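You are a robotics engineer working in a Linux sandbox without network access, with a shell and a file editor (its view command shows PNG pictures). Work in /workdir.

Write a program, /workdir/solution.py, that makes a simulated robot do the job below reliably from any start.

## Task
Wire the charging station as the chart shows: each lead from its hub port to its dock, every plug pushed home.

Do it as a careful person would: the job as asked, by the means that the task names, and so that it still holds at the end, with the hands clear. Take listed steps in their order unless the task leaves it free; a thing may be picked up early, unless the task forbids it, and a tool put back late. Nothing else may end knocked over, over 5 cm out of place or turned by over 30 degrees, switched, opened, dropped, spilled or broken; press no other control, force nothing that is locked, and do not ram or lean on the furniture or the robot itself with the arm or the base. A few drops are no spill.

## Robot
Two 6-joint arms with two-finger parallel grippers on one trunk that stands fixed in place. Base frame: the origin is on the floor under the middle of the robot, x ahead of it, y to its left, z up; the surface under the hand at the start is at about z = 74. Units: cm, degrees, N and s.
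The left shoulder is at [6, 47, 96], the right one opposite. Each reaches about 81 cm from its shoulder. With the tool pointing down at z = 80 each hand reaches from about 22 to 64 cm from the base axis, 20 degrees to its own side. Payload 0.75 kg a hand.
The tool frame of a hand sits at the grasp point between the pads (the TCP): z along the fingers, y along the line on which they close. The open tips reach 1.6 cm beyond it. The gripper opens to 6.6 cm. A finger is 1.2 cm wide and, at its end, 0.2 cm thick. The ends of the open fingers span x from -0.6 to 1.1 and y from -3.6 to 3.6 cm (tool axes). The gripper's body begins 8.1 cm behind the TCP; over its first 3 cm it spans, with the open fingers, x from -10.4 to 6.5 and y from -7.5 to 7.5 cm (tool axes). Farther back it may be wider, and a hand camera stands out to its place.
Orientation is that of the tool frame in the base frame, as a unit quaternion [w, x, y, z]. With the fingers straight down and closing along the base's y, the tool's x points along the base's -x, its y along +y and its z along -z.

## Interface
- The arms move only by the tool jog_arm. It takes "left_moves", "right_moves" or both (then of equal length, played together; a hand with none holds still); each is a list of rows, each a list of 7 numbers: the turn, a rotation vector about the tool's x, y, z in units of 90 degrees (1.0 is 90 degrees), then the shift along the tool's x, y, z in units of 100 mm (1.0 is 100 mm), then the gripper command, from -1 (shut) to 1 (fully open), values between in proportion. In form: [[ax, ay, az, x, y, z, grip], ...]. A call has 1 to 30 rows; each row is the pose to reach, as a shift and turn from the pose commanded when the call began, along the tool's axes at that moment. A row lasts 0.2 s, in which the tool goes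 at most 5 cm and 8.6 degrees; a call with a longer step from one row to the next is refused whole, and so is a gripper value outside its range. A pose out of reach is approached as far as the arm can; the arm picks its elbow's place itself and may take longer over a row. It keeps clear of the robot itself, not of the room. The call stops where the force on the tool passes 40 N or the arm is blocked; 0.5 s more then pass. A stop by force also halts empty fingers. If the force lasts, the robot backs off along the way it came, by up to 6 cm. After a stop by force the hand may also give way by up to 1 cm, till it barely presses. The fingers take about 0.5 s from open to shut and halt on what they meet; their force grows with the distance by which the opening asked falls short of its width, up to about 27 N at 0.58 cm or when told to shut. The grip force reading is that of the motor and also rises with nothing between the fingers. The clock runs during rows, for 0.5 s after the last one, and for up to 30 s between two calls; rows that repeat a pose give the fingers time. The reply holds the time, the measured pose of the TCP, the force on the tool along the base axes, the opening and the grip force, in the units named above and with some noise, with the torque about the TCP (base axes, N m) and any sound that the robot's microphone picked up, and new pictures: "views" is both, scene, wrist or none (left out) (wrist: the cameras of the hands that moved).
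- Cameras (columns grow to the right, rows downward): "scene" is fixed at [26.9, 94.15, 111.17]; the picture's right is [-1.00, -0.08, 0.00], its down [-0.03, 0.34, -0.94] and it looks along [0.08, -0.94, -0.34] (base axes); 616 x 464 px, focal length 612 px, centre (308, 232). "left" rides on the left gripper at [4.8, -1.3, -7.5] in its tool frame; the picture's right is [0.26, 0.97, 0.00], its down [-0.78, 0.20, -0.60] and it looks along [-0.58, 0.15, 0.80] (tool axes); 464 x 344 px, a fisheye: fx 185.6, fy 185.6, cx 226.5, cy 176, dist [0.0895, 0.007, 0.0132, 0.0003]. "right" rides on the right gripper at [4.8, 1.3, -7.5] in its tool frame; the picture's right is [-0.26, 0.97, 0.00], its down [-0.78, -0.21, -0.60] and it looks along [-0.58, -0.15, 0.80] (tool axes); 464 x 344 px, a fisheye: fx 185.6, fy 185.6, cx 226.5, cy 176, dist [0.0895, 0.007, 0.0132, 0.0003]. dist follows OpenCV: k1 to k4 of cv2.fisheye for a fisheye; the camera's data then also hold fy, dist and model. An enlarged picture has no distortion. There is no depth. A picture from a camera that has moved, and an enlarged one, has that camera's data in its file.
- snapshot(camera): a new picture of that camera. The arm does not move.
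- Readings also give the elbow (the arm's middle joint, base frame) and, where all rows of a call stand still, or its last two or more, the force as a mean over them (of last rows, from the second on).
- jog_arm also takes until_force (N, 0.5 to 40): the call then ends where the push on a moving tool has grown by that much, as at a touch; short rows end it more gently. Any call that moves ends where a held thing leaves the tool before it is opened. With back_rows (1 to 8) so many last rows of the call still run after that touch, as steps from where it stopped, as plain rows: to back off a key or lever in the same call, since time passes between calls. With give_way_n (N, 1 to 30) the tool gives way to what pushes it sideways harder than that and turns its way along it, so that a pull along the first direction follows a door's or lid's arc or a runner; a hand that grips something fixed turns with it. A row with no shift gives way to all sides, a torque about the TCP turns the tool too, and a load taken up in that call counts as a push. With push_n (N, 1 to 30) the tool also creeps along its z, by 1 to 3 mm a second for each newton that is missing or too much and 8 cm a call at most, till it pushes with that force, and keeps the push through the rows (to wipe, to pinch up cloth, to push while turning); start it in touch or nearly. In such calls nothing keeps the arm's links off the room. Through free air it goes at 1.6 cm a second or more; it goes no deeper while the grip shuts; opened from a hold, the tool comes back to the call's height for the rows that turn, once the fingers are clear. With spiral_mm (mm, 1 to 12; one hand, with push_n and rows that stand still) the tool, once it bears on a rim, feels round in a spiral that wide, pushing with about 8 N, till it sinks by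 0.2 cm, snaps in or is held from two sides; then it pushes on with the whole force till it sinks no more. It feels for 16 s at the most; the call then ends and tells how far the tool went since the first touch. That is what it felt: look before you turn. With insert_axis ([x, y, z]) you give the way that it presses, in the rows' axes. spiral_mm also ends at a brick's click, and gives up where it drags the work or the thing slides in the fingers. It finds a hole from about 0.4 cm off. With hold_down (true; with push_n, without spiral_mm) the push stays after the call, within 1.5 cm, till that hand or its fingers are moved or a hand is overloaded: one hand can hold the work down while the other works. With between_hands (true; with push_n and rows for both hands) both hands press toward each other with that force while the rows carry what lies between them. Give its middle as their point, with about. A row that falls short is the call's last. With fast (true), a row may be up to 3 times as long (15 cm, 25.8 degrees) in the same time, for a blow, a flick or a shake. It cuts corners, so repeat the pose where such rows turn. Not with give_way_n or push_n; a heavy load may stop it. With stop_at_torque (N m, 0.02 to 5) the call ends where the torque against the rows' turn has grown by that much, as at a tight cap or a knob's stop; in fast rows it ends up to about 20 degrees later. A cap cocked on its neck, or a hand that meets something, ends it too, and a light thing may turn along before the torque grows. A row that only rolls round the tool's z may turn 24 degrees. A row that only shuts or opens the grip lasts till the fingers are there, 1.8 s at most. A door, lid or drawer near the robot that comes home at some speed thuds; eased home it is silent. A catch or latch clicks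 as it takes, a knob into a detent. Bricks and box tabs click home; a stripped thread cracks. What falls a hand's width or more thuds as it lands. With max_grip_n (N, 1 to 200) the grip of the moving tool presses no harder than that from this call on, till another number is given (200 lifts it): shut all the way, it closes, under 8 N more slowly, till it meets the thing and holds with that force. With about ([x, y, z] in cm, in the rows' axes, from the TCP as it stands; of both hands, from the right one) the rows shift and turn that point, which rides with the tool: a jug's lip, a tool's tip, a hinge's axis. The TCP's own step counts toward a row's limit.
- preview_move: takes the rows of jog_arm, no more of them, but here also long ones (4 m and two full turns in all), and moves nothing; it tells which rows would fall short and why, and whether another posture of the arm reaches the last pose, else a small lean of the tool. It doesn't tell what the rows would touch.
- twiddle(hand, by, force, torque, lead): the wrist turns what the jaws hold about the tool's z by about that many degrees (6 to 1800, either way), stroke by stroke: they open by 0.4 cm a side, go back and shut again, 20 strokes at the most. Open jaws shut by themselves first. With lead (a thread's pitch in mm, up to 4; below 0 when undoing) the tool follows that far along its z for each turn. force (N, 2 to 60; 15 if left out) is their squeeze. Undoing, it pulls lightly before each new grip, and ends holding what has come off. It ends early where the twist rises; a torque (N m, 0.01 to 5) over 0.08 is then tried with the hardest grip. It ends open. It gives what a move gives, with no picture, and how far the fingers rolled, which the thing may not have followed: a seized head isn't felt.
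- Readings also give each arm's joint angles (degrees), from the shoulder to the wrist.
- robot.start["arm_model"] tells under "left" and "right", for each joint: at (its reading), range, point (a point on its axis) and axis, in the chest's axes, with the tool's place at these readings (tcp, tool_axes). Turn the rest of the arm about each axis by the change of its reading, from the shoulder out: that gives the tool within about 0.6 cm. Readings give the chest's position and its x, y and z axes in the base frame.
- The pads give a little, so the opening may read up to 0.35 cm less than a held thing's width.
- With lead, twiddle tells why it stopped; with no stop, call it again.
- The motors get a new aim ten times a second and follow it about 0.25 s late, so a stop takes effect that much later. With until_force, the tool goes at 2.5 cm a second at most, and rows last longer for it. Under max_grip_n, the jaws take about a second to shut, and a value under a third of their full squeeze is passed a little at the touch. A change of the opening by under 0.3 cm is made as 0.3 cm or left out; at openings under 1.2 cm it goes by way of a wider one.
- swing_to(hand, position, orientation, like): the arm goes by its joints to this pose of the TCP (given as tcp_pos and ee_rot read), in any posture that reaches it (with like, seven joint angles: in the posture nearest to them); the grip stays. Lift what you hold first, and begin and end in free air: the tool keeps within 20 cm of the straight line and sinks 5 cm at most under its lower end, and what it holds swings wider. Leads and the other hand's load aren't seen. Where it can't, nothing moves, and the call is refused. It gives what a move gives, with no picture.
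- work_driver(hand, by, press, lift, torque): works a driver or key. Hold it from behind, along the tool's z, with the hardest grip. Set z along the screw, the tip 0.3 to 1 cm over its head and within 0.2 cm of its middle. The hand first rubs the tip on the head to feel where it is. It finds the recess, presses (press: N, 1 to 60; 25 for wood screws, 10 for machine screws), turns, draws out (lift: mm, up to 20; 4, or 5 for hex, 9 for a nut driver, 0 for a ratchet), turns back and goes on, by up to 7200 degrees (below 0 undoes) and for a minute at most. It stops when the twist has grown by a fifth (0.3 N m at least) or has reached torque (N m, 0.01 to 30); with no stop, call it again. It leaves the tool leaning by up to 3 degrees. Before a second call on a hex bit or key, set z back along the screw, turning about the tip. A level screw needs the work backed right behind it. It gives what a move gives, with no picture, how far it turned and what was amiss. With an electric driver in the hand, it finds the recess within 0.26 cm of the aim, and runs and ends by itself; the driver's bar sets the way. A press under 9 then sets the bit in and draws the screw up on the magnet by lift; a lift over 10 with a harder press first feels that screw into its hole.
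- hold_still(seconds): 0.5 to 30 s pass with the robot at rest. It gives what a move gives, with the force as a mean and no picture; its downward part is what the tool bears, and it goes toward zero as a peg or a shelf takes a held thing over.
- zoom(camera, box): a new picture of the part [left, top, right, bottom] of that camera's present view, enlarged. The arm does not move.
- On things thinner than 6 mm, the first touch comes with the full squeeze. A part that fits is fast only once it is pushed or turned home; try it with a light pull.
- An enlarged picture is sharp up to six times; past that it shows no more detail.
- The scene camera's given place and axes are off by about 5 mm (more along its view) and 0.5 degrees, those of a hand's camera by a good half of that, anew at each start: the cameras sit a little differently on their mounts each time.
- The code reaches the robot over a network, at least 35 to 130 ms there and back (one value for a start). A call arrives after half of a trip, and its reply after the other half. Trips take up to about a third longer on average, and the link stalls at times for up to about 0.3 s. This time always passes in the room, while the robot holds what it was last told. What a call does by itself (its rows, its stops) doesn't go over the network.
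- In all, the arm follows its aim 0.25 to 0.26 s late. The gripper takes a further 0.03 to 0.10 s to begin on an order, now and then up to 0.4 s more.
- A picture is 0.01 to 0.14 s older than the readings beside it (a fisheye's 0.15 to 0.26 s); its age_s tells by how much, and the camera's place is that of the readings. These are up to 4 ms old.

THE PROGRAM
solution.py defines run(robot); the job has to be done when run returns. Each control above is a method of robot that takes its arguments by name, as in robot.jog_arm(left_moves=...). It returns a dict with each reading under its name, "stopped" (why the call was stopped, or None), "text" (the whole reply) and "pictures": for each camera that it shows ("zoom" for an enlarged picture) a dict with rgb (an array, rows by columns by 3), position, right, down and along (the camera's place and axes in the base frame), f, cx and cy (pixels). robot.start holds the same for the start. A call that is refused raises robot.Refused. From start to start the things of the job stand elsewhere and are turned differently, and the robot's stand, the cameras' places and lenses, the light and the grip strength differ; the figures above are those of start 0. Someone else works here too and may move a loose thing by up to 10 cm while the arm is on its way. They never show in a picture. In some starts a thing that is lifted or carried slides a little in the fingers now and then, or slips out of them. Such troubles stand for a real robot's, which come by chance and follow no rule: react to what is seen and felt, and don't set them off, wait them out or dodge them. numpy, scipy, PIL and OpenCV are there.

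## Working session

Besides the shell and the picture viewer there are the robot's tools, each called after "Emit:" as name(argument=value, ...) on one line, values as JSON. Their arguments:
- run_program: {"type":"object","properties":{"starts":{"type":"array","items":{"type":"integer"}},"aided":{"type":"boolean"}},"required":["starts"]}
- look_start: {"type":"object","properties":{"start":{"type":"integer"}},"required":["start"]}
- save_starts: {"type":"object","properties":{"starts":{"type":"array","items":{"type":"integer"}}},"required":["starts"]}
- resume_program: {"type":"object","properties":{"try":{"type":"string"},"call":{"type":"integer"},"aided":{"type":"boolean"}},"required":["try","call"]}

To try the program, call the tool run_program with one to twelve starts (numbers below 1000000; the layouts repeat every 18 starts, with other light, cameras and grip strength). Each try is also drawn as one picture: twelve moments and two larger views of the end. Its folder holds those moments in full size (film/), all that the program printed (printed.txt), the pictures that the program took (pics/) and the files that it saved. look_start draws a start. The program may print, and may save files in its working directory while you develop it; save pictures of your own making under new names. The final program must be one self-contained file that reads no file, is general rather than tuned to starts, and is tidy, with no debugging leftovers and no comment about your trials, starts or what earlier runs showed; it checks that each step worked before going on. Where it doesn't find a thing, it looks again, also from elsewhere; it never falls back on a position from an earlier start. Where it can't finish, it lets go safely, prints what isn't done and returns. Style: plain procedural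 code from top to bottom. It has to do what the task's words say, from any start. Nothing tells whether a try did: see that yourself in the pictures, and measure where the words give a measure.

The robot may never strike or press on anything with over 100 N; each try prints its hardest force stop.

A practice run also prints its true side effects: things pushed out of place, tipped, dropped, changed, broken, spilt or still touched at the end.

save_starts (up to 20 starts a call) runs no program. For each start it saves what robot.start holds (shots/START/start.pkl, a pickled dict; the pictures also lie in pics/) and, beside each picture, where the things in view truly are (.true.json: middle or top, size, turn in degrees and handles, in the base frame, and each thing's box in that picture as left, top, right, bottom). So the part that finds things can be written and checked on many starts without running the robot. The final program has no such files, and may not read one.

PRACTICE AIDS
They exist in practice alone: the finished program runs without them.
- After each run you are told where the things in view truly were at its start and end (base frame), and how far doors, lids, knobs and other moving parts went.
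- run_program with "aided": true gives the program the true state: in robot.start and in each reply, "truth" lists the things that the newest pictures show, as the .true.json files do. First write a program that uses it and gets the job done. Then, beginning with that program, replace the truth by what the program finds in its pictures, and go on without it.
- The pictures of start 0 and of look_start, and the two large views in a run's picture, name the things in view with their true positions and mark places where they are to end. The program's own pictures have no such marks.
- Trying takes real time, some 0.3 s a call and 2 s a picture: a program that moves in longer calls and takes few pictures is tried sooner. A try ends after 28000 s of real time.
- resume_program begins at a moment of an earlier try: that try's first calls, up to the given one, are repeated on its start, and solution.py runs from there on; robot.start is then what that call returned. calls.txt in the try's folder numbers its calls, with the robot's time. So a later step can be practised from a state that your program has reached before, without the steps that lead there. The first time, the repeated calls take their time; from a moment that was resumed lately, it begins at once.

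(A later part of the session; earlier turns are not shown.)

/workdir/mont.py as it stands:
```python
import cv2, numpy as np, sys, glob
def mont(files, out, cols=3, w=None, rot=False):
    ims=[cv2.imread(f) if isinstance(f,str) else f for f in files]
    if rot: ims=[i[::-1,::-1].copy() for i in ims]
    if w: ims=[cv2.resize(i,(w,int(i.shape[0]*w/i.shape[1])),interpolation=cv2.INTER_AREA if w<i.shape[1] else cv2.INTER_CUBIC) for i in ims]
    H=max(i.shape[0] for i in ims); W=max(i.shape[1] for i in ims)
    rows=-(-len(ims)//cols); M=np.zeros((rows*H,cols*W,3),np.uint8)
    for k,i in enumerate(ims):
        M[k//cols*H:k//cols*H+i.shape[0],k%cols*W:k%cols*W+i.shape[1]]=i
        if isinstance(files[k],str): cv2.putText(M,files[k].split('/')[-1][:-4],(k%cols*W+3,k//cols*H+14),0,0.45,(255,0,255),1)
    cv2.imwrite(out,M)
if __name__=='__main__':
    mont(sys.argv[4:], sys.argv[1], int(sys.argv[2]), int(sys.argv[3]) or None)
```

```bash
cd /workdir && cat src/p4.py src/debug.py
```

```text
# ---------------------------------------------------------------- reach

def grip_for(kind, pitch, back=1.6):
    """A plug's pose in the tool frame, held that far behind its front with the tips level with its underside."""
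    R = tool_axes(pitch)
    above = BODY[kind][2] / 2 - 0.5 * abs(np.sin(np.radians(pitch)))
    return FINGERTIP[2:4].mean(0) + R.T @ [back, 0, above], R.T


def tool_for(p, R, grip):
    axes = R @ grip[1].T
    return p - axes @ grip[0], axes


def room_at(hand, p, R, grip, lean=None):
    """The arm's leeway when it holds a plug at this pose, and just above it."""
    tool, axes = tool_for(p, R, grip)
    axes = axes @ (hand.lean if lean is None else lean).T
    return min(leeway(hand, tool, axes), leeway(hand, tool + 8 * UP, axes))


def best_pitch(room, liked=35, pitches=range(5, 50, 5)):
    """The pitch nearest to the liked one at which room(pitch) is ample, and that room."""
    return max(((pitch, room(pitch)) for pitch in pitches), key=lambda o: min(o[1], 6) - 0.04 * abs(o[0] - liked))


def rise(hand, height):
    if hand.pos[2] < height - 1:
        p, R = np.r_[hand.pos[:2], height], true_axes(hand)
        go(hand, p, R, step=2.5)


def park(hand):
    """Bring the open hand to its own side, high up, from where it overlooks the leads."""
    spot = np.array([41.0, 27.0 * hand.sign, TABLE + 27])
    if np.linalg.norm(hand.pos - spot) > 3:
        rise(hand, TABLE + 9)
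        hand.opening, hand.lean = FULL_GAP, hand.usual_lean
        go(hand, spot, tool_axes(-14), rest=2)


def make_way(hands, worker):
    for hand in hands:
        if hand is not worker:
            park(hand)


def nearer(hands, y):
    return min(hands, key=lambda hand: abs(hand.shoulder[1] - y))


# ---------------------------------------------------------------- survey of the station

def look_down_on(hand, spot, offset, size):
    """Look at a place on the row from in front and above."""
    eye = spot + offset
    pitch, room = best_pitch(lambda pitch: min(leeway(hand, at, tool_axes(pitch) @ hand.lean.T) for at in (eye, spot - [3, 0, 0])))
    while leeway(hand, eye, tool_axes(pitch) @ hand.lean.T) < 1 and np.linalg.norm(eye - spot) < 25:
        eye = eye + unit(hand.shoulder - eye)
    go(hand, eye, tool_axes(pitch), rest=2)
    return close_view(hand, spot + [1.5, 0, 0], size)


def study(hands, hand, box, kinds):
    """Look at a box from near by, and note its place and the hand's lean there. Tells if it is a box."""
    make_way(hands, hand)
    hub = kinds == ['wide']
    for offset in ([-3, 0, 11], [-6, 2 * hand.sign, 12]):
        pic = look_down_on(hand, box.p, offset, 210 if hub else 160)
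        fits = [(score, port_clearness(pic, p, R, kind), kind, p, R) for kind in kinds
                for score, p, R in find_boxes(pic, kind, box.p, 3.5, 7 if hub else 3.5, 10 if hub else 4)]
        if fits:
            score, clear, kind, p, R = max(fits, key=lambda fit: fit[0] + 0.05 * min(fit[1], 8))
            fit_edges(pic, box_edges(kind), p, R, (2,)); show(pic, 'study')  #D
            note('study', hand.side, kind, p.round(2), rotvec(R).round(1), round(score, 2), round(clear, 1))  #D
            if score > 0.62 and clear > 3:
                box.kind, box.label = kind, dock_label(pic, p, R)
                box.p = box.at[hand.side] = straighten(hand, p, R, np.eye(3))
                box.lean[hand.side] = hand.lean
                return True
    return False


def new_box(p):
    return SimpleNamespace(p=np.r_[p[:2], TABLE + PORT_HEIGHT], at={}, lean={})


def find_hub(hands):
    for x, y in [(x, y) for x in (52, 44, 60) for y in (6, -8, 20, -22)]:
        hand, spot = nearer(hands, y), np.array([x, y, TABLE + PORT_HEIGHT])
        make_way(hands, hand)
        pic = look_down_on(hand, spot, [-7, 0, 17], 230)
        fits = find_boxes(pic, 'wide', spot, 10, 13, 8)
        show(pic, 'hub')  #D
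        if fits and fits[0][0] > 0.45:
            hub = new_box(fits[0][1])
            if study(hands, hand, hub, ['wide']):
                return hub
    raise Setback('the hub was not found')


def find_docks(hands, hub):
    """Walk along the row on both sides of the hub, and again in other steps while docks are missing."""
    docks = []
    for first_step, stride in ((20, 15), (16, 10)):
        for way in (1, -1):
            y = hub.p[1] + way * first_step
            while abs(y) < 62 and len(docks) < len(HUB_PORTS):
                hand, spot = nearer(hands, y), np.r_[hub.p[0], y, TABLE + PORT_HEIGHT]
                make_way(hands, hand)
                pic = look_down_on(hand, spot, [-5, 0, 15], 190)
                fits = find_boxes(pic, 'barrel', spot, 5, 9, 8)
                show(pic, 'walk')  #D
                y += way * stride
                for score, p, _ in sorted(fits, key=lambda fit: way * fit[1][1] // 8 - fit[0]):
                    free = abs(p[1] - hub.p[1]) > 12 and all(abs(p[1] - dock.p[1]) > 8 for dock in docks)
                    if score > 0.55 and free:
                        dock = new_box(p)
                        if study(hands, nearer(hands, p[1]), dock, ['slim', 'barrel']):
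                            docks.append(dock)
                            y = dock.p[1] + way * stride
    if len(docks) < len(HUB_PORTS):
        raise Setback('not all docks were found')
    return docks


def read_chart(hands, hub, docks):
    """For each lead's colour the number of its hub port, from 0, and its dock."""
    for y, pitch in ((8, 55), (-4, 55), (20, 50), (-18, 50), (6, 65), (6, 42)):
        hand = nearer(hands, y)
        make_way(hands, hand)
        rise(hand, TABLE + 18)
        go(hand, [hub.p[0] - 10, y, TABLE + 30], tool_axes(pitch), rest=2)
        middle = np.array([hub.p[0] + 23, y, TABLE + 13])
        for size in (250, 200):
            pic = close_view(hand, middle, size)
            bars = chart_bars(pic, hub.p[0])
            rows = chart_rows(pic, bars) if len(bars) == len(HUE) else None
            show(pic, 'chart')  #D
            if rows:
                scores = np.array([[likeness(label, dock.label) for dock in docks] for _, label in rows.values()])
                lines, chosen = linear_sum_assignment(-scores)
                note('chart', [(c, int(rows[c][0]), round(docks[k].p[1])) for c, k in zip(rows, chosen)], scores[lines, chosen].round(2))  #D
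                if np.sort(scores[lines, chosen])[1] > 0.72:
                    return {colour: (rows[colour][0], docks[k]) for colour, k in zip(rows, chosen)}
            if bars:
                middle = pic.at + np.mean([right for _, right in bars.values()], 0)
    raise Setback('the chart could not be read')


def plan_jobs(hands, hub, docks, wiring):
    """One job for each plug: where its port is for each hand that may serve it."""
    places = np.array([box.p for box in [hub] + docks])
    axes = turn('z', -np.degrees(np.arctan(np.polyfit(places[:, 1], places[:, 0], 1)[0])))
    note('row heading', heading_of(axes).round(1))  #D
    jobs = []
    for colour, (number, dock) in sorted(wiring.items(), key=lambda item: item[1][0]):
        ends = []
        for box, across, name in ((hub, HUB_PORTS[number], f'hub port {number + 1}'), (dock, 0.0, 'its dock')):
            ports = {side: p + across * axes[:, 1] for side, p in box.at.items()}
            levers = {hand.side: abs(ports[hand.side][1] - hand.shoulder[1]) for hand in hands if hand.side in ports}
            able = [hand for hand in hands if levers.get(hand.side, 999) <= max(min(levers.values()), 48)]
            edges = box_edges(box.kind) - np.r_[0, across, 0, 0, across, 0, 0, 0, 0, 0]
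            ends.append(SimpleNamespace(name=f'the {colour} lead in {name}', colour=colour, kind=box.kind, axes=axes,
                                        edges=edges, port=ports, lean=dict(box.lean), lever=levers, hands=able,
                                        p=box.p + across * axes[:, 1], home=False, visited=None))
        ends[0].mate, ends[1].mate = ends[1], ends[0]
        jobs += ends
    return jobs


# ---------------------------------------------------------------- finding a plug, and a way to its port

def direct_route(job, p, R):
    """A hand and pitch that can take a plug from this pose to its port, if there are any."""
    routes = []
    for hand in job.hands:
        def room(pitch):
            grip = grip_for(job.kind, pitch)
            return min(room_at(hand, p, R, grip), room_at(hand, job.port[hand.side], job.axes, grip, job.lean[hand.side]) + 1)

        pitch, spare = best_pitch(room)
        if spare > 2:
            routes.append(SimpleNamespace(hand=hand, pitch=pitch, spots=None, merit=min(spare, 6) - job.lever[hand.side] / 4))
    return max(routes, key=lambda route: route.merit, default=None)


def relay_route(hands, job, p, R):
    """A hand and pitch that can take a plug from this pose to places from where there is a direct route."""
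    if not hasattr(job, 'spots'):
        spots = [np.array([x, y, TABLE + BODY[job.kind][2] / 2]) for x in np.arange(job.p[0] - 8, 31, -3)
                 for y in np.arange(job.p[1] - 30, job.p[1] + 31, 3)]
        job.spots = [spot for spot in spots if np.linalg.norm(spot - job.mate.p) < 30 or not job.mate.home]
        job.spots = [spot for spot in job.spots if all(direct_route(job, spot + [1, side, 0], job.axes) for side in (-2, 2))]
    routes = []
    for hand in hands:
        for pitch in range(-25, 50, 10):
            grip = grip_for(job.kind, pitch)
            spare = room_at(hand, p, R, grip)
            if spare > 0:
                spots = [spot for spot in job.spots if room_at(hand, spot, job.axes, grip) > 3]
                merit = min(spare, 6) + 0.2 * min(len(spots), 15) - 0.04 * abs(pitch - 25)
                routes += [SimpleNamespace(hand=hand, pitch=pitch, spots=spots, merit=merit)] * bool(spots)
    return max(routes, key=lambda route: route.merit, default=None)


def route_for(hands, job, plug):
    p, R = np.r_[plug.p[:2], TABLE + 0.5], turn('z', heading_of(plug.R))
    return direct_route(job, p, R) or relay_route(hands, job, p, R)


def identify(pic, job, near, radius):
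    """The job's plug, if it lies within radius of near: its outline tells it from the lead's other plug."""
    doubt = np.array([5, 4, 15, 1, 1, 0.8])
    best = None
    for spot in spot_plugs(pic, job.colour, near - radius, near + radius):
        fits = [fit_plug(pic, job.colour, kind, spot.p, spot.R, doubt, pic.finger[1] | pic.finger[-1])
                for kind in (job.mate.kind, job.kind)]
        note('   fits', [(f.kind, f.p.round(1), rotvec(f.R).round(), round(f.length, 1), round(f.share, 2)) for f in fits])  #D
        if fits[1].length > max(fits[0].length, 3.5) and (best is None or fits[1].length > best.length):
            best = fits[1]
    show(pic, 'plug')  #D
    return best


def look_closer(hands, hand, pitch, job, plug):
    make_way(hands, hand)
    rise(hand, TABLE + 8)
    hand.opening, hand.lean = FULL_GAP, hand.usual_lean
    p, R = tool_for(np.r_[plug.p[:2], TABLE + 9], turn('z', heading_of(plug.R)), grip_for(job.kind, pitch))
    go(hand, p, R, rest=2)
    middle = plug.p - 1.4 * plug.R[:, 0]
    return identify(close_view(hand, middle, 200), job, middle, 10)


def lead_views(hands, job):
    """Wide views of the table: from where the hands park, then from other places."""
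    make_way(hands, None)
    yield [(hand, wide_view(hand)) for hand in hands]
    for x, y, pitch in ((36, 8, 0), (40, 45, 5), (40, -45, 5), (28, 25, -10), (28, -25, -10), (42, -8, 20), (48, 30, 10), (48, -30, 10)):
        hand = nearer(hands, y)
        make_way(hands, hand)
        rise(hand, TABLE + 9)
        go(hand, [x, y, TABLE + 20], tool_axes(pitch), rest=2)
        yield [(hand, wide_view(hand))]


def find_plug(hands, job):
    """Find the job's plug on the table. Gives its pose, as seen by the hand that is to take it, and the route."""
    for views in lead_views(hands, job):
        guesses = []
        for hand, pic in views:
            show(pic, 'leads')  #D
            for spot in spot_plugs(pic, job.colour, (16, hand.pos[1] - 35), (job.p[0] + 8, hand.pos[1] + 35)):
                spot.odds = ((1 if job.kind == 'wide' else -1) * spot.thickness + 0.5 * spot.merit
                             - 3 * (job.mate.home and np.linalg.norm((spot.p - job.mate.p)[:2]) < 6))
                spot.distance = np.linalg.norm(spot.p - pic.at)
                guesses.append(spot)
        guesses = [g for g in guesses if not any(np.linalg.norm(g.p - h.p) < 6 and h.distance < g.distance - 2 for h in guesses)]
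        note('guesses', [(g.p[:2].round(), round(heading_of(g.R)), round(g.thickness, 1), round(g.odds, 1)) for g in guesses])  #D
        for plug in sorted(guesses, key=lambda guess: -guess.odds)[:3]:
            looker = None
            for _ in range(3):
                route = route_for(hands, job, plug) if plug else None
                if route is None:
                    break
                if route.hand is looker:
                    return plug, route
                looker = route.hand
                plug = look_closer(hands, looker, route.pitch, job, plug)
    raise Setback('the plug was not found within reach')


# ---------------------------------------------------------------- picking up and putting down

def clutter(pic, p, R, along, across, colours):
    """The share of a patch of the table, given round a plug's pose, that is covered by leads."""
    points = p + plug_grid([heading_of(R)], along, across)
    return sample(np.any([pic.lead[colour] for colour in colours], 0), project(pic, points)).mean()


def take_hold(hand, job, plug, pitch, height):
    """Lower the fingers round a plug, clear of other leads, and shut them. Gives the grip."""
    width = BODY[job.kind][1]
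    hand.opening = width + 1.8
    for _ in range(3):
        p, R = tool_for(plug.p, turn('z', heading_of(plug.R)), grip_for(job.kind, pitch))
        go(hand, p + height * UP, R, step=2.5, rest=2)
        pic = close_view(hand, plug.p - 1.6 * plug.R[:, 0], 120)
        guess, ignore = plug, pic.finger[1] | pic.finger[-1]
        plug = fit_plug(pic, job.colour, job.kind, guess.p, guess.R, np.array([4, 4, 8, 0.6, 0.6, 0.6]), ignore, (0.5, 0.2, 0.05, 0.015))
        note('   near', plug.p.round(2), rotvec(plug.R).round(), round(plug.length, 1), round(plug.share, 2)); show(pic, 'near')  #D
        if plug.length < 3.5:
            plug = identify(pic, job, guess.p, 6)
            if plug is None:
                raise Setback('the plug is no longer where it was seen')
        elif np.linalg.norm(plug.p - guess.p) < 1 and angle_between(plug.R, guess.R) < 12:
            break
    level, floor = turn('z', heading_of(plug.R)), plug.p - (BODY[job.kind][2] / 2 - 0.25) * UP

    def crowding(choice):
        back, spare = choice
        lane = np.linspace(width / 2 + 0.25, (width + spare) / 2 + 0.45, 6)
        covered = clutter(pic, floor, level, np.linspace(-0.9, 0.8, 9) - back, np.r_[lane, -lane], HUE)
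        return covered + 0.03 * abs(back - 1.6) + 0.01 * (1.6 - spare)

    back, spare = min([(back, spare) for back in (1.3, 1.6, 1.9, 2.2) for spare in (0.9, 1.6)], key=crowding)
    note('   grip', back, spare, round(crowding((back, spare)), 2))  #D
    grip = grip_for(job.kind, pitch, back)
    if spare < 1.5:
        set_fingers(hand, width + spare)
    p, R = tool_for(plug.p, level, grip)
    go(hand, p + 0.8 * UP, R, step=1.5)
    go(hand, p, R, step=0.5)
    note('   down', (hand.pos - p).round(2), hand.force)  #D
    set_fingers(hand, 0)
    check_hold(hand)
    return grip


def check_hold(hand):
    if hand.squeeze < 8 or hand.gap < 0.6:
        raise Setback('the plug is not in the fingers')


def measure_grip(hand, job, grip, pic):
    """Where the plug sits in the fingers. The pads fix its side position and two of its turns."""
    R = true_axes(hand)
    pitch = np.degrees(np.arctan2(grip[1][2, 0], -grip[1][0, 0]))
    plug = fit_plug(pic, job.colour, job.kind, hand.pos + R @ (grip[0] * [1, 0, 1]), R @ tool_axes(pitch).T,
                    np.array([0.7, 5, 0.7, 0.4, 0.04, 0.25]), pic.finger[-hand.sign])
    grip = R.T @ (plug.p - hand.pos), R.T @ plug.R
    note('   held', grip[0].round(2), Rotation.from_matrix(tool_axes(0) @ grip[1]).as_euler('ZYX', degrees=True).round(1), round(plug.length, 1), round(plug.share, 2), hand.gap, hand.squeeze)  #D
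    return grip if plug.length > 2.5 else None


def pick(hand, job, plug, pitch):
    grip = take_hold(hand, job, plug, pitch, 2.5)
    go(hand, hand.pos + 5 * UP, true_axes(hand), step=2, rest=2)
    check_hold(hand)
    pic = close_view(hand, hand.pos + true_axes(hand) @ (grip[0] - 1.6 * grip[1][:, 0]), 100)
    measured = measure_grip(hand, job, grip, pic)
    show(pic, 'held')  #D
    if measured is None or abs(hand.gap + 0.1 - BODY[job.kind][1]) > 0.25:
        return grip, False
    return measured, True


def put_down(hand, job, grip, spots):
    """Lay the plug on the clearest of these spots."""
    spot = min(spots, key=lambda spot: np.linalg.norm(spot - np.mean(spots, 0)))
    go(hand, *tool_for(spot + 6 * UP, job.axes, grip), step=3, rest=2)
    pic = wide_view(hand)
    others = [colour for colour in HUE if colour != job.colour]

    def crowding(place):
        return (clutter(pic, place, job.axes, np.arange(-4.5, 2, 0.25), np.arange(-2.5, 2.6, 0.25), others)
                + 0.3 * clutter(pic, place, job.axes, np.arange(-7, 3, 0.25), np.arange(-4.5, 4.6, 0.25), others)
                + 0.002 * np.linalg.norm(place - spot))

    spot = min(spots, key=crowding)
    note('   put', spot.round(1), round(crowding(spot), 3)); show(pic, 'put')  #D
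    go(hand, *tool_for(spot + 2.5 * UP, job.axes, grip), step=2.5)
    go(hand, *tool_for(spot - 0.2 * UP, job.axes, grip), step=1)
    note('   down', (hand.pos - tool_for(spot, job.axes, grip)[0]).round(2), hand.force)  #D
    let_go(hand)


def let_go(hand):
    relax(hand)
    set_fingers(hand, min(hand.gap + 1.3, FULL_GAP))
    go(hand, hand.pos + [-1, 0, 6], true_axes(hand), step=1.5)


# ---------------------------------------------------------------- plugging in

def sight_port(hand, job, grip, radius):
    """Measure the port and the held plug in one picture. Gives the grip, and the line of sight to the port."""
    check_hold(hand)
    port = job.port[hand.side]
    pic = close_view(hand, (port + hand.pos) / 2 + 0.3 * UP, 130)
    grip = measure_grip(hand, job, grip, pic)
    spot, clear = find_port(pic, port, job.axes, job.kind, radius)
    drawn = getattr(pic, 'drawn', None)  #D
    fits = [fit_edges(pic, job.edges, start, job.axes, (8, 5, 3, 2), doubt=(1.0, 0.5)) for start in (spot, port)]
    p, R, score = max(fits, key=lambda fit: fit[2])
    fit_edges(pic, job.edges, p, R, (2,), doubt=(.01, .001)); show(pic, 'port')  #D
    note('   port', (p - port).round(2), rotvec(R @ job.axes.T).round(1), [round(f[2], 2) for f in fits], round(clear, 1), (spot - p).round(2))  #D
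    if grip is None:
        raise Setback('the plug sits askew in the fingers')
    if score > 0.25:
        job.port[hand.side] = straighten(hand, p, R, job.axes)
    return grip, unit(p - pic.at)


def standoff(hand, job, grip):
    """Where the held plug is from its port, along the port's axes."""
    return job.axes.T @ (hand.pos + true_axes(hand) @ grip[0] - job.port[hand.side])


def drive_home(hand, job, axes, forces):
    """Push along the port with rising force until the plug snaps in."""
    for force in forces:
        if not hand.snapped and force * job.lever[hand.side] < 1080:
            press(hand, hand.pos + 0.1 * job.axes[:, 0], axes, force * job.axes[:, 0])
            note('      f', force, standoff(hand, job, _LOG['grip']).round(2), hand.force, hand.gap)  #D
    return hand.snapped


def plug_in(hand, job, grip):
    """Line the held plug up with its port and push it home; after a miss, look again and aim anew."""
    tip, aside = TIP[job.kind], -hand.sign

    def tool_at(gap, y=0.0, z=0.0):
        return tool_for(job.port[hand.side] + job.axes @ [-tip - gap, y, z], job.axes, grip)

    hand.lean, job.visited = job.lean[hand.side], hand
    go(hand, *tool_at(5.5, 0.8 * aside, 3.5), step=3)
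    go(hand, *tool_at(3.2, 0.7 * aside, 0.8), step=1.5, rest=2)
    grip, _ = sight_port(hand, job, grip, 1.8)
    bias = np.zeros(3)
    for nudge in np.array([(0, 0), (0, 0), (0, 1), (0, -1), (1, 0), (-1, 0), (0, 2), (0, -2)]) * 0.13:
        go(hand, *tool_at(1.8, 0.4 * aside, 0.2), step=1, rest=2)
        grip, sight = sight_port(hand, job, grip, 0.6)
        _LOG['grip'] = grip  #D
        y, z = bias[1:] + nudge
        for gap in (1.1, 0.6, 0.3, 0.12):
            go(hand, *tool_at(gap - bias[0], y, z), step=1)
            note('      at', gap, standoff(hand, job, grip).round(2))  #D
        hand.snapped = False
        p, axes = tool_at(-0.05 - bias[0], y, z)
        press(hand, p, axes, 3 * job.axes[:, 0])
        touch = standoff(hand, job, grip)[0]
        note('      f', 3, standoff(hand, job, grip).round(2), hand.force)  #D
        drive_home(hand, job, axes, (6, 10))
        depth = standoff(hand, job, grip)[0]
        if hand.snapped or depth > touch + 0.1 or depth > 0.3 - tip:
            drive_home(hand, job, axes, range(13, 41, 3))
            note('   RESULT', job.colour, job.kind, hand.side, 'snap' if hand.snapped else 'stuck', standoff(hand, job, grip).round(2))  #D
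            return
        note('   MISS', job.colour, job.kind, hand.side, standoff(hand, job, grip).round(2))  #D
        bias = job.axes.T @ sight / (job.axes[:, 0] @ sight) * np.clip(touch + tip, -0.3, 0.3)
        relax(hand)
        go(hand, *tool_at(1.0, y, z), step=0.7)
        go(hand, *tool_at(2.8, 0.7 * aside, 0.6), step=1.5)
    raise Setback('the plug did not find its port')


def inspect(hand, job):
    """Look at the port from above. Gives the plug in it, if there is one, and notes if it is home."""
    hand.lean, hand.opening = job.lean[hand.side], FULL_GAP
    rise(hand, TABLE + 8)
    port = job.port[hand.side]
    pic = look_down_on(hand, port - [2.5, 0, 0], [1, 0, 6.5], 170)
    p, R, score = max((fit_edges(pic, job.edges, port + shift, job.axes, (14, 8, 5, 3, 2), doubt=(2.0, 0.7))
                       for shift in np.array([(0, 0, 0), (0.6, 0, 0), (-0.6, 0, 0)])), key=lambda fit: fit[2])
    fit_edges(pic, job.edges, p, R, (2,), doubt=(.01, .001))  #D
    plug = fit_plug(pic, job.colour, job.kind, p - 0.3 * R[:, 0], R, np.array([2, 3, 3, 0.5, 0.08, 0.08]), pic.finger[1] | pic.finger[-1])
    off = R.T @ (plug.p - p)
    note('   inspect', job.colour, job.kind, (p - port).round(2), round(score, 2), off.round(2), round(plug.length, 1), round(plug.share, 2)); show(pic, 'inspect')  #D
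    there = plug.length > 3.5 and np.abs(off[1:]).max() < 0.5 and off[0] > -TIP[job.kind]
    job.home = there and off[0] > -0.33
    return plug if there else None


def connect(hands, job):
    """Get one plug home, from wherever it is now."""
    if job.visited:
        hand = job.visited
        make_way(hands, hand)
        plug = inspect(hand, job)
        if plug and not job.home:
            pitch, _ = best_pitch(lambda pitch: room_at(hand, plug.p, job.axes, grip_for(job.kind, pitch)))
            _LOG['grip'] = grip_for(job.kind, pitch)  #D
            take_hold(hand, job, plug, pitch, 3.0)
            hand.snapped = False
            drive_home(hand, job, true_axes(hand), range(4, 41, 3))
            let_go(hand)
            inspect(hand, job)
        if plug:
            return
        job.visited = None
    for _ in range(4):
        plug, route = find_plug(hands, job)
        hand = route.hand
        note('route', hand.side, route.pitch, 'relay' if route.spots else 'direct', plug.p.round(1), round(heading_of(plug.R)))  #D
        grip, sound = pick(hand, job, plug, route.pitch)
        if sound and not route.spots:
            plug_in(hand, job, grip)
            let_go(hand)
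            inspect(hand, job)
            return
        put_down(hand, job, grip, route.spots or [plug.p])


def recover(hands):
    """After a setback: lower whatever is held to the table, let go and lift the hands clear."""
    for hand in hands:
        for _ in range(3):
            try:
                if hand.opening == 0:
                    let_go(hand)
                park(hand)
                break
            except (Setback, hand.robot.Refused) as trouble:
                print('while clearing the', hand.side, 'hand:', trouble)


# ---------------------------------------------------------------- the job

def survey(hands):
    for hand in hands:
        for spot in ([30, 33 * hand.sign, TABLE + 24], [34, 42 * hand.sign, TABLE + 20]):
            go(hand, spot, tool_axes(-8), rest=2)
            if calibrate_camera(hand):
                break
    hub = find_hub(hands)
    for hand in hands:
        if hand.side not in hub.at and abs(hub.p[1] - hand.shoulder[1]) < 58:
            study(hands, hand, hub, ['wide'])
    docks = find_docks(hands, hub)
    for hand in hands:
        leans = [rotvec(box.lean[hand.side]) for box in [hub] + docks if hand.side in box.lean]
        hand.usual_lean = from_rotvec(np.mean(leans or [np.zeros(3)], 0))
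        note('leans', hand.side, np.round(leans, 1).tolist())  #D
    return plan_jobs(hands, hub, docks, read_chart(hands, hub, docks))


def run(robot):
    hands = [new_hand(robot, side) for side in ('left', 'right')]
    jobs = None
    for _ in range(2):
        try:
            jobs = jobs or survey(hands)
        except (Setback, robot.Refused) as trouble:
            print('Survey:', trouble)
            recover(hands)
    if jobs is None:
        print('Not done: no lead is connected, as the station could not be made out.')
        return

    for _ in range(3):
        for job in jobs:
            for _ in range(3):
                if not job.home:
                    note('JOB', job.name, _LOG['t'])  #D
                    try:
                        connect(hands, job)
                    except (Setback, robot.Refused) as trouble:
                        print(f'{job.name}: {trouble}')
                        note('SETBACK', trouble)  #D
                        recover(hands)
        break  #D
    recover(hands)
    missing = [job.name for job in jobs if not job.home]
    print('Not done: ' + '; '.join(missing) if missing else 'All plugs are home.')
    save_log()  #D
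import pickle as _pickle
_LOG = dict(pics=[], n=0)
DRAW = False
_TXT = open('notes.txt', 'w') if __name__ != 'dev' else None
np.set_printoptions(suppress=True, linewidth=200, legacy='1.25')
def note(*a): print(*a, file=_TXT, flush=True)
def trace(hand, reply):
    _LOG['t'] = reply['t']; hand.force = np.array(reply[hand.side + '_contact_force'])
    extra = [s[:140] for s in reply['text'].split('chest axes')[-1].split('\n')[1:] if s.strip() and 'so far' not in s]
    if extra: note('   >>', reply['t'], extra)
def keep(hand, shot, pic):
    pic.n = _LOG['n']; _LOG['n'] += 1
    pic.state = dict(side=hand.side, pos=hand.pos, read=hand.read, gap=hand.gap, lean=hand.lean.copy(), mount=hand.mount.copy())
    _LOG['pics'].append(pic.state)
def draw_edges(pic, edges, p, R, pixels, found):
    im = pic.raw[..., ::-1].astype(np.uint8).copy()
    for e in edges:
        a, b = project(pic, p + e[:6].reshape(2, 3) @ R.T).clip(-3000, 3000)
        cv2.line(im, tuple((a * 16).round().astype(int)), tuple((b * 16).round().astype(int)), (0, 255, 0), 1, cv2.LINE_AA, 4)
    for m, g in zip(pixels, found): cv2.circle(im, tuple(m.clip(-3000, 3000).round().astype(int)), 2, (255, 0, 0) if g > .3 else (0, 0, 255), -1)
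    pic.drawn = im
def draw_points(pic, pixels, misfit):
    im = getattr(pic, 'drawn', pic.raw[..., ::-1].astype(np.uint8)).copy()
    for q, e in zip(pixels, misfit): cv2.circle(im, tuple(int(round(a)) for a in q), 1, (0, 0, 0) if e == 0 else (255, 255, 0) if abs(e) < 0.02 else (255, 0, 255), -1)
    pic.drawn = im
def show(pic, tag):
    cv2.imwrite(f'd{pic.n:03d}_{tag}.jpg', getattr(pic, 'drawn', pic.raw[..., ::-1].astype(np.uint8)))
def save_log(**more):
    _LOG.update(more); _pickle.dump(_LOG, open('log.pkl', 'wb'))
```

```bash
cd /workdir && cat m.py off.py && ls runs/ && ls runs/022_start0 | head -220 | tr '\n' ' ' && wc runs/022_start0/notes.txt
```

```text
# python3 m.py run_glob pattern [cols width first count]
import sys,glob,cv2,numpy as np
from mont import mont
a=sys.argv; fs=sorted(f for pat in a[2].split(',') for f in glob.glob(f'runs/{a[1]}/d*{pat}*.jpg')); cols=int(a[3]) if len(a)>3 else 4; w=int(a[4]) if len(a)>4 else 400
first=int(a[5]) if len(a)>5 else 0; n=int(a[6]) if len(a)>6 else 12
ims=[]
for f in fs[first:first+n]:
    r=cv2.imread(f); im=np.zeros((464,464,3),np.uint8); im[:r.shape[0],:r.shape[1]]=r
    cv2.putText(im,f.split('start')[1][:-4],(4,456),0,.6,(255,0,255),2); ims.append(im)
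print(len(fs)); mont(ims,'v/a.png',cols,w)
from dev import *
import pickle, glob, json, time, re
from mont import mont
class Fake:
    def __init__(s, start): s.start = start
def L(s): return pickle.load(open(glob.glob(f'runs/0[01][09]_start{s}/log.pkl')[0],'rb'))
def hand_for(s, side):
    r = Fake(pickle.load(open(f'shots/{s % 18}/start.pkl','rb'))); return new_hand(r, side)
def use(hand, reply, reading=None):
    hand.robot.zoom = lambda **k: reply; take_reading(hand, reading or reply)
    return develop(hand, reply['pictures'].get('zoom') or reply['pictures'][hand.side])
002_start0
003_start0
004_start0
005_start0
006_start0
007_start0
008_start0
009_start0
009_start1
009_start2
009_start3
009_start4
009_start5
010_start10
010_start11
010_start12
010_start13
010_start14
010_start15
010_start16
010_start17
010_start6
010_start7
010_start8
010_start9
011_start0
011_start4
012_start0
013_start0
014_start0
015_start0
016_start0
017_start0
018_start0
019_start10
020_start0
021_start0
022_start0
calls.txt d002_hub.jpg d003_study.jpg d004_study.jpg d005_walk.jpg d006_study.jpg d007_walk.jpg d008_study.jpg d009_walk.jpg d010_walk.jpg d011_study.jpg d012_walk.jpg d013_study.jpg d014_chart.jpg d015_leads.jpg d016_leads.jpg d017_plug.jpg d018_near.jpg d019_held.jpg d020_port.jpg d021_port.jpg d022_inspect.jpg d023_inspect.jpg d024_leads.jpg d025_leads.jpg d026_plug.jpg d027_near.jpg d028_held.jpg d029_port.jpg d030_port.jpg d031_inspect.jpg d032_inspect.jpg d033_leads.jpg d034_leads.jpg d035_plug.jpg d036_near.jpg d037_held.jpg d038_port.jpg d039_port.jpg d040_inspect.jpg d041_leads.jpg d042_leads.jpg d043_plug.jpg d044_near.jpg d045_held.jpg d046_port.jpg d047_port.jpg d048_inspect.jpg d049_inspect.jpg d050_leads.jpg d051_leads.jpg d052_plug.jpg d053_near.jpg d054_held.jpg d055_port.jpg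 d056_port.jpg d057_inspect.jpg d058_inspect.jpg d059_near.jpg d060_inspect.jpg d061_leads.jpg d062_leads.jpg d063_plug.jpg d064_near.jpg d065_held.jpg d066_port.jpg d067_port.jpg d068_port.jpg d069_port.jpg d070_port.jpg d071_port.jpg d072_port.jpg d073_port.jpg d074_port.jpg d075_inspect.jpg d076_leads.jpg d077_leads.jpg d078_plug.jpg d079_near.jpg d080_held.jpg d081_port.jpg d082_port.jpg d083_inspect.jpg d084_leads.jpg d085_leads.jpg d086_plug.jpg d087_near.jpg d088_leads.jpg d089_leads.jpg d090_plug.jpg d091_near.jpg d092_leads.jpg d093_leads.jpg d094_plug.jpg d095_near.jpg d096_leads.jpg d097_leads.jpg d098_plug.jpg d099_near.jpg d100_held.jpg d101_put.jpg d102_leads.jpg d103_leads.jpg d104_plug.jpg d105_near.jpg d106_held.jpg d107_port.jpg d108_port.jpg d109_inspect.jpg d110_inspect.jpg d111_leads.jpg d112_leads.jpg d113_plug.jpg d114_near.jpg d115_held.jpg d116_port.jpg d117_port.jpg d118_inspect.jpg d119_leads.jpg d120_leads.jpg d121_plug.jpg d122_plug.jpg d123_plug.jpg d124_near.jpg d125_held.jpg d126_put.jpg d127_leads.jpg d128_leads.jpg d129_plug.jpg d130_near.jpg d130_plug.jpg d131_leads.jpg d132_leads.jpg d133_plug.jpg d134_plug.jpg d135_plug.jpg d136_leads.jpg d137_plug.jpg d138_plug.jpg d139_leads.jpg d140_leads.jpg d141_leads.jpg d142_plug.jpg d143_leads.jpg d144_plug.jpg d145_leads.jpg d146_plug.jpg d147_leads.jpg d148_leads.jpg d149_leads.jpg d150_leads.jpg d151_plug.jpg d152_plug.jpg d153_plug.jpg d154_leads.jpg d155_plug.jpg d156_near.jpg d156_plug.jpg d157_leads.jpg d158_leads.jpg d159_plug.jpg d160_near.jpg d161_held.jpg d162_inspect.jpg d163_leads.jpg d164_leads.jpg d165_plug.jpg d166_plug.jpg d167_near.jpg d168_leads.jpg d169_leads.jpg d170_plug.jpg d171_near.jpg d172_held.jpg d173_port.jpg d174_port.jpg d175_inspect.jpg d176_leads.jpg d177_leads.jpg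 d178_plug.jpg d179_plug.jpg d180_near.jpg d181_held.jpg d182_port.jpg d183_port.jpg d184_port.jpg d185_inspect.jpg film film.png log.pkl notes.txt pics printed.txt solution.py   517  5566 33895 runs/022_start0/notes.txt
```

View /workdir/start0/pics/000_scene.png

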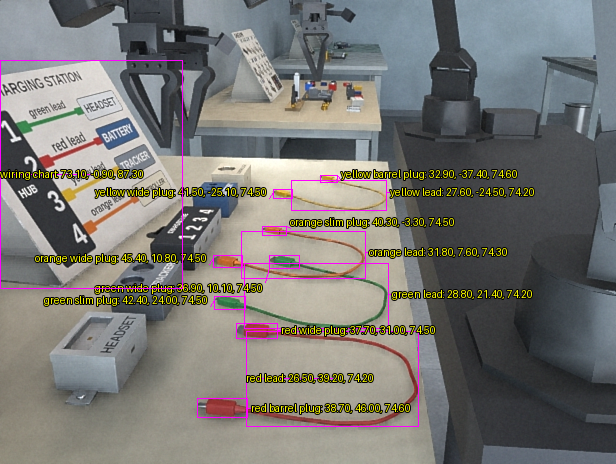

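```bash
cd /workdir && cat > mm.py <<'E'
import sys,glob,cv2,numpy as np
from mont import mont
a=sys.argv; run=a[1]; cols=int(a[2]); w=int(a[3]); ims=[]
for n in a[4:]:
    for f in sorted(glob.glob(f'runs/{run}/d{int(n):03d}_*.jpg')):
        r=cv2.imread(f); im=np.zeros((464,464,3),np.uint8); im[:r.shape[0],:r.shape[1]]=r
        cv2.putText(im,f.split('start')[1][:-4],(4,456),0,.6,(255,0,255),2); ims.append(im)
mont(ims,'v/a.png',cols,w)
E
python3 mm.py 022_start0 4 400 86 87 91 99 100 124 125 126 129 130 156; grep -n "JOB\|SETBACK\|RESULT\|MISS" runs/022_start0/notes.txt | cut -c1-170
```

```text
13:JOB the green lead in hub port 1 63.0
38:   RESULT green wide left stuck [-0.43  0.02  0.12]
40:JOB the green lead in hub port 1 99.0
66:   RESULT green wide left stuck [-0.49  0.05  0.14]
68:JOB the green lead in hub port 1 136.8
93:   RESULT green wide left snap [0.35 0.42 0.17]
95:JOB the green lead in its dock 172.9
124:   RESULT green slim left stuck [1.05 0.03 1.01]
126:JOB the green lead in its dock 211.5
150:   RESULT green slim left snap [ 0.14 -0.02 -0.01]
152:JOB the green lead in its dock 245.7
171:JOB the red lead in hub port 2 269.6
190:   MISS red wide left [-0.8   0.07  0.04]
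200:   MISS red wide left [-0.77  0.   -0.28]
210:   MISS red wide left [-0.8  -0.02  0.03]
220:   MISS red wide left [-0.79 -0.01 -0.21]
230:   MISS red wide left [-0.76  0.18 -0.14]
240:   MISS red wide left [-0.74 -0.07 -0.24]
250:   MISS red wide left [-0.76 -0.12  0.12]
260:   MISS red wide left [-0.79 -0.16 -0.4 ]
261:SETBACK the plug did not find its port
262:JOB the red lead in hub port 2 383.2
287:   RESULT red wide left snap [0.27 0.35 0.1 ]
289:JOB the red lead in its dock 419.9
297:SETBACK stopped in row 1 (left hand): the force on the tool passed its limit at 54 N (the readings are from after the stop); the commanded pose is now the measured on
298:JOB the red lead in its dock 442.0
306:SETBACK stopped in row 1 (left hand): the force on the tool passed its limit at 51 N (the readings are from after the stop); the commanded pose is now the measured on
307:JOB the red lead in its dock 459.8
315:SETBACK stopped in row 1 (left hand): the force on the tool passed its limit at 53 N (the readings are from after the stop); the commanded pose is now the measured on
316:JOB the yellow lead in hub port 3 477.8
348:   RESULT yellow wide left stuck [-0.61 -0.1   0.14]
350:JOB the yellow lead in hub port 3 534.0
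373:   RESULT yellow wide left snap [0.18 0.31 0.05]
375:JOB the yellow lead in its dock 568.7
403:SETBACK the plug is no longer where it was seen
404:JOB the yellow lead in its dock 647.8
420:SETBACK the plug was not found within reach
421:JOB the yellow lead in its dock 718.5
434:SETBACK the plug is no longer where it was seen
435:JOB the orange lead in hub port 4 738.5
444:SETBACK stopped in row 5 (left hand): the force on the tool passed its limit at 40 N (the readings are from after the stop); the commanded pose is now the measured on
445:JOB the orange lead in hub port 4 757.1
455:SETBACK stopped in row 5 (left hand): the held thing left the tool; the commanded pose is now the measured one
456:JOB the orange lead in hub port 4 785.9
480:   RESULT orange wide left stuck [-0.5  -0.01 -0.08]
482:JOB the orange lead in its dock 817.1
502:   MISS orange slim right [-0.54  0.07 -0.01]
516:   RESULT orange slim right snap [ 0.15 -0.07 -0.13]
```

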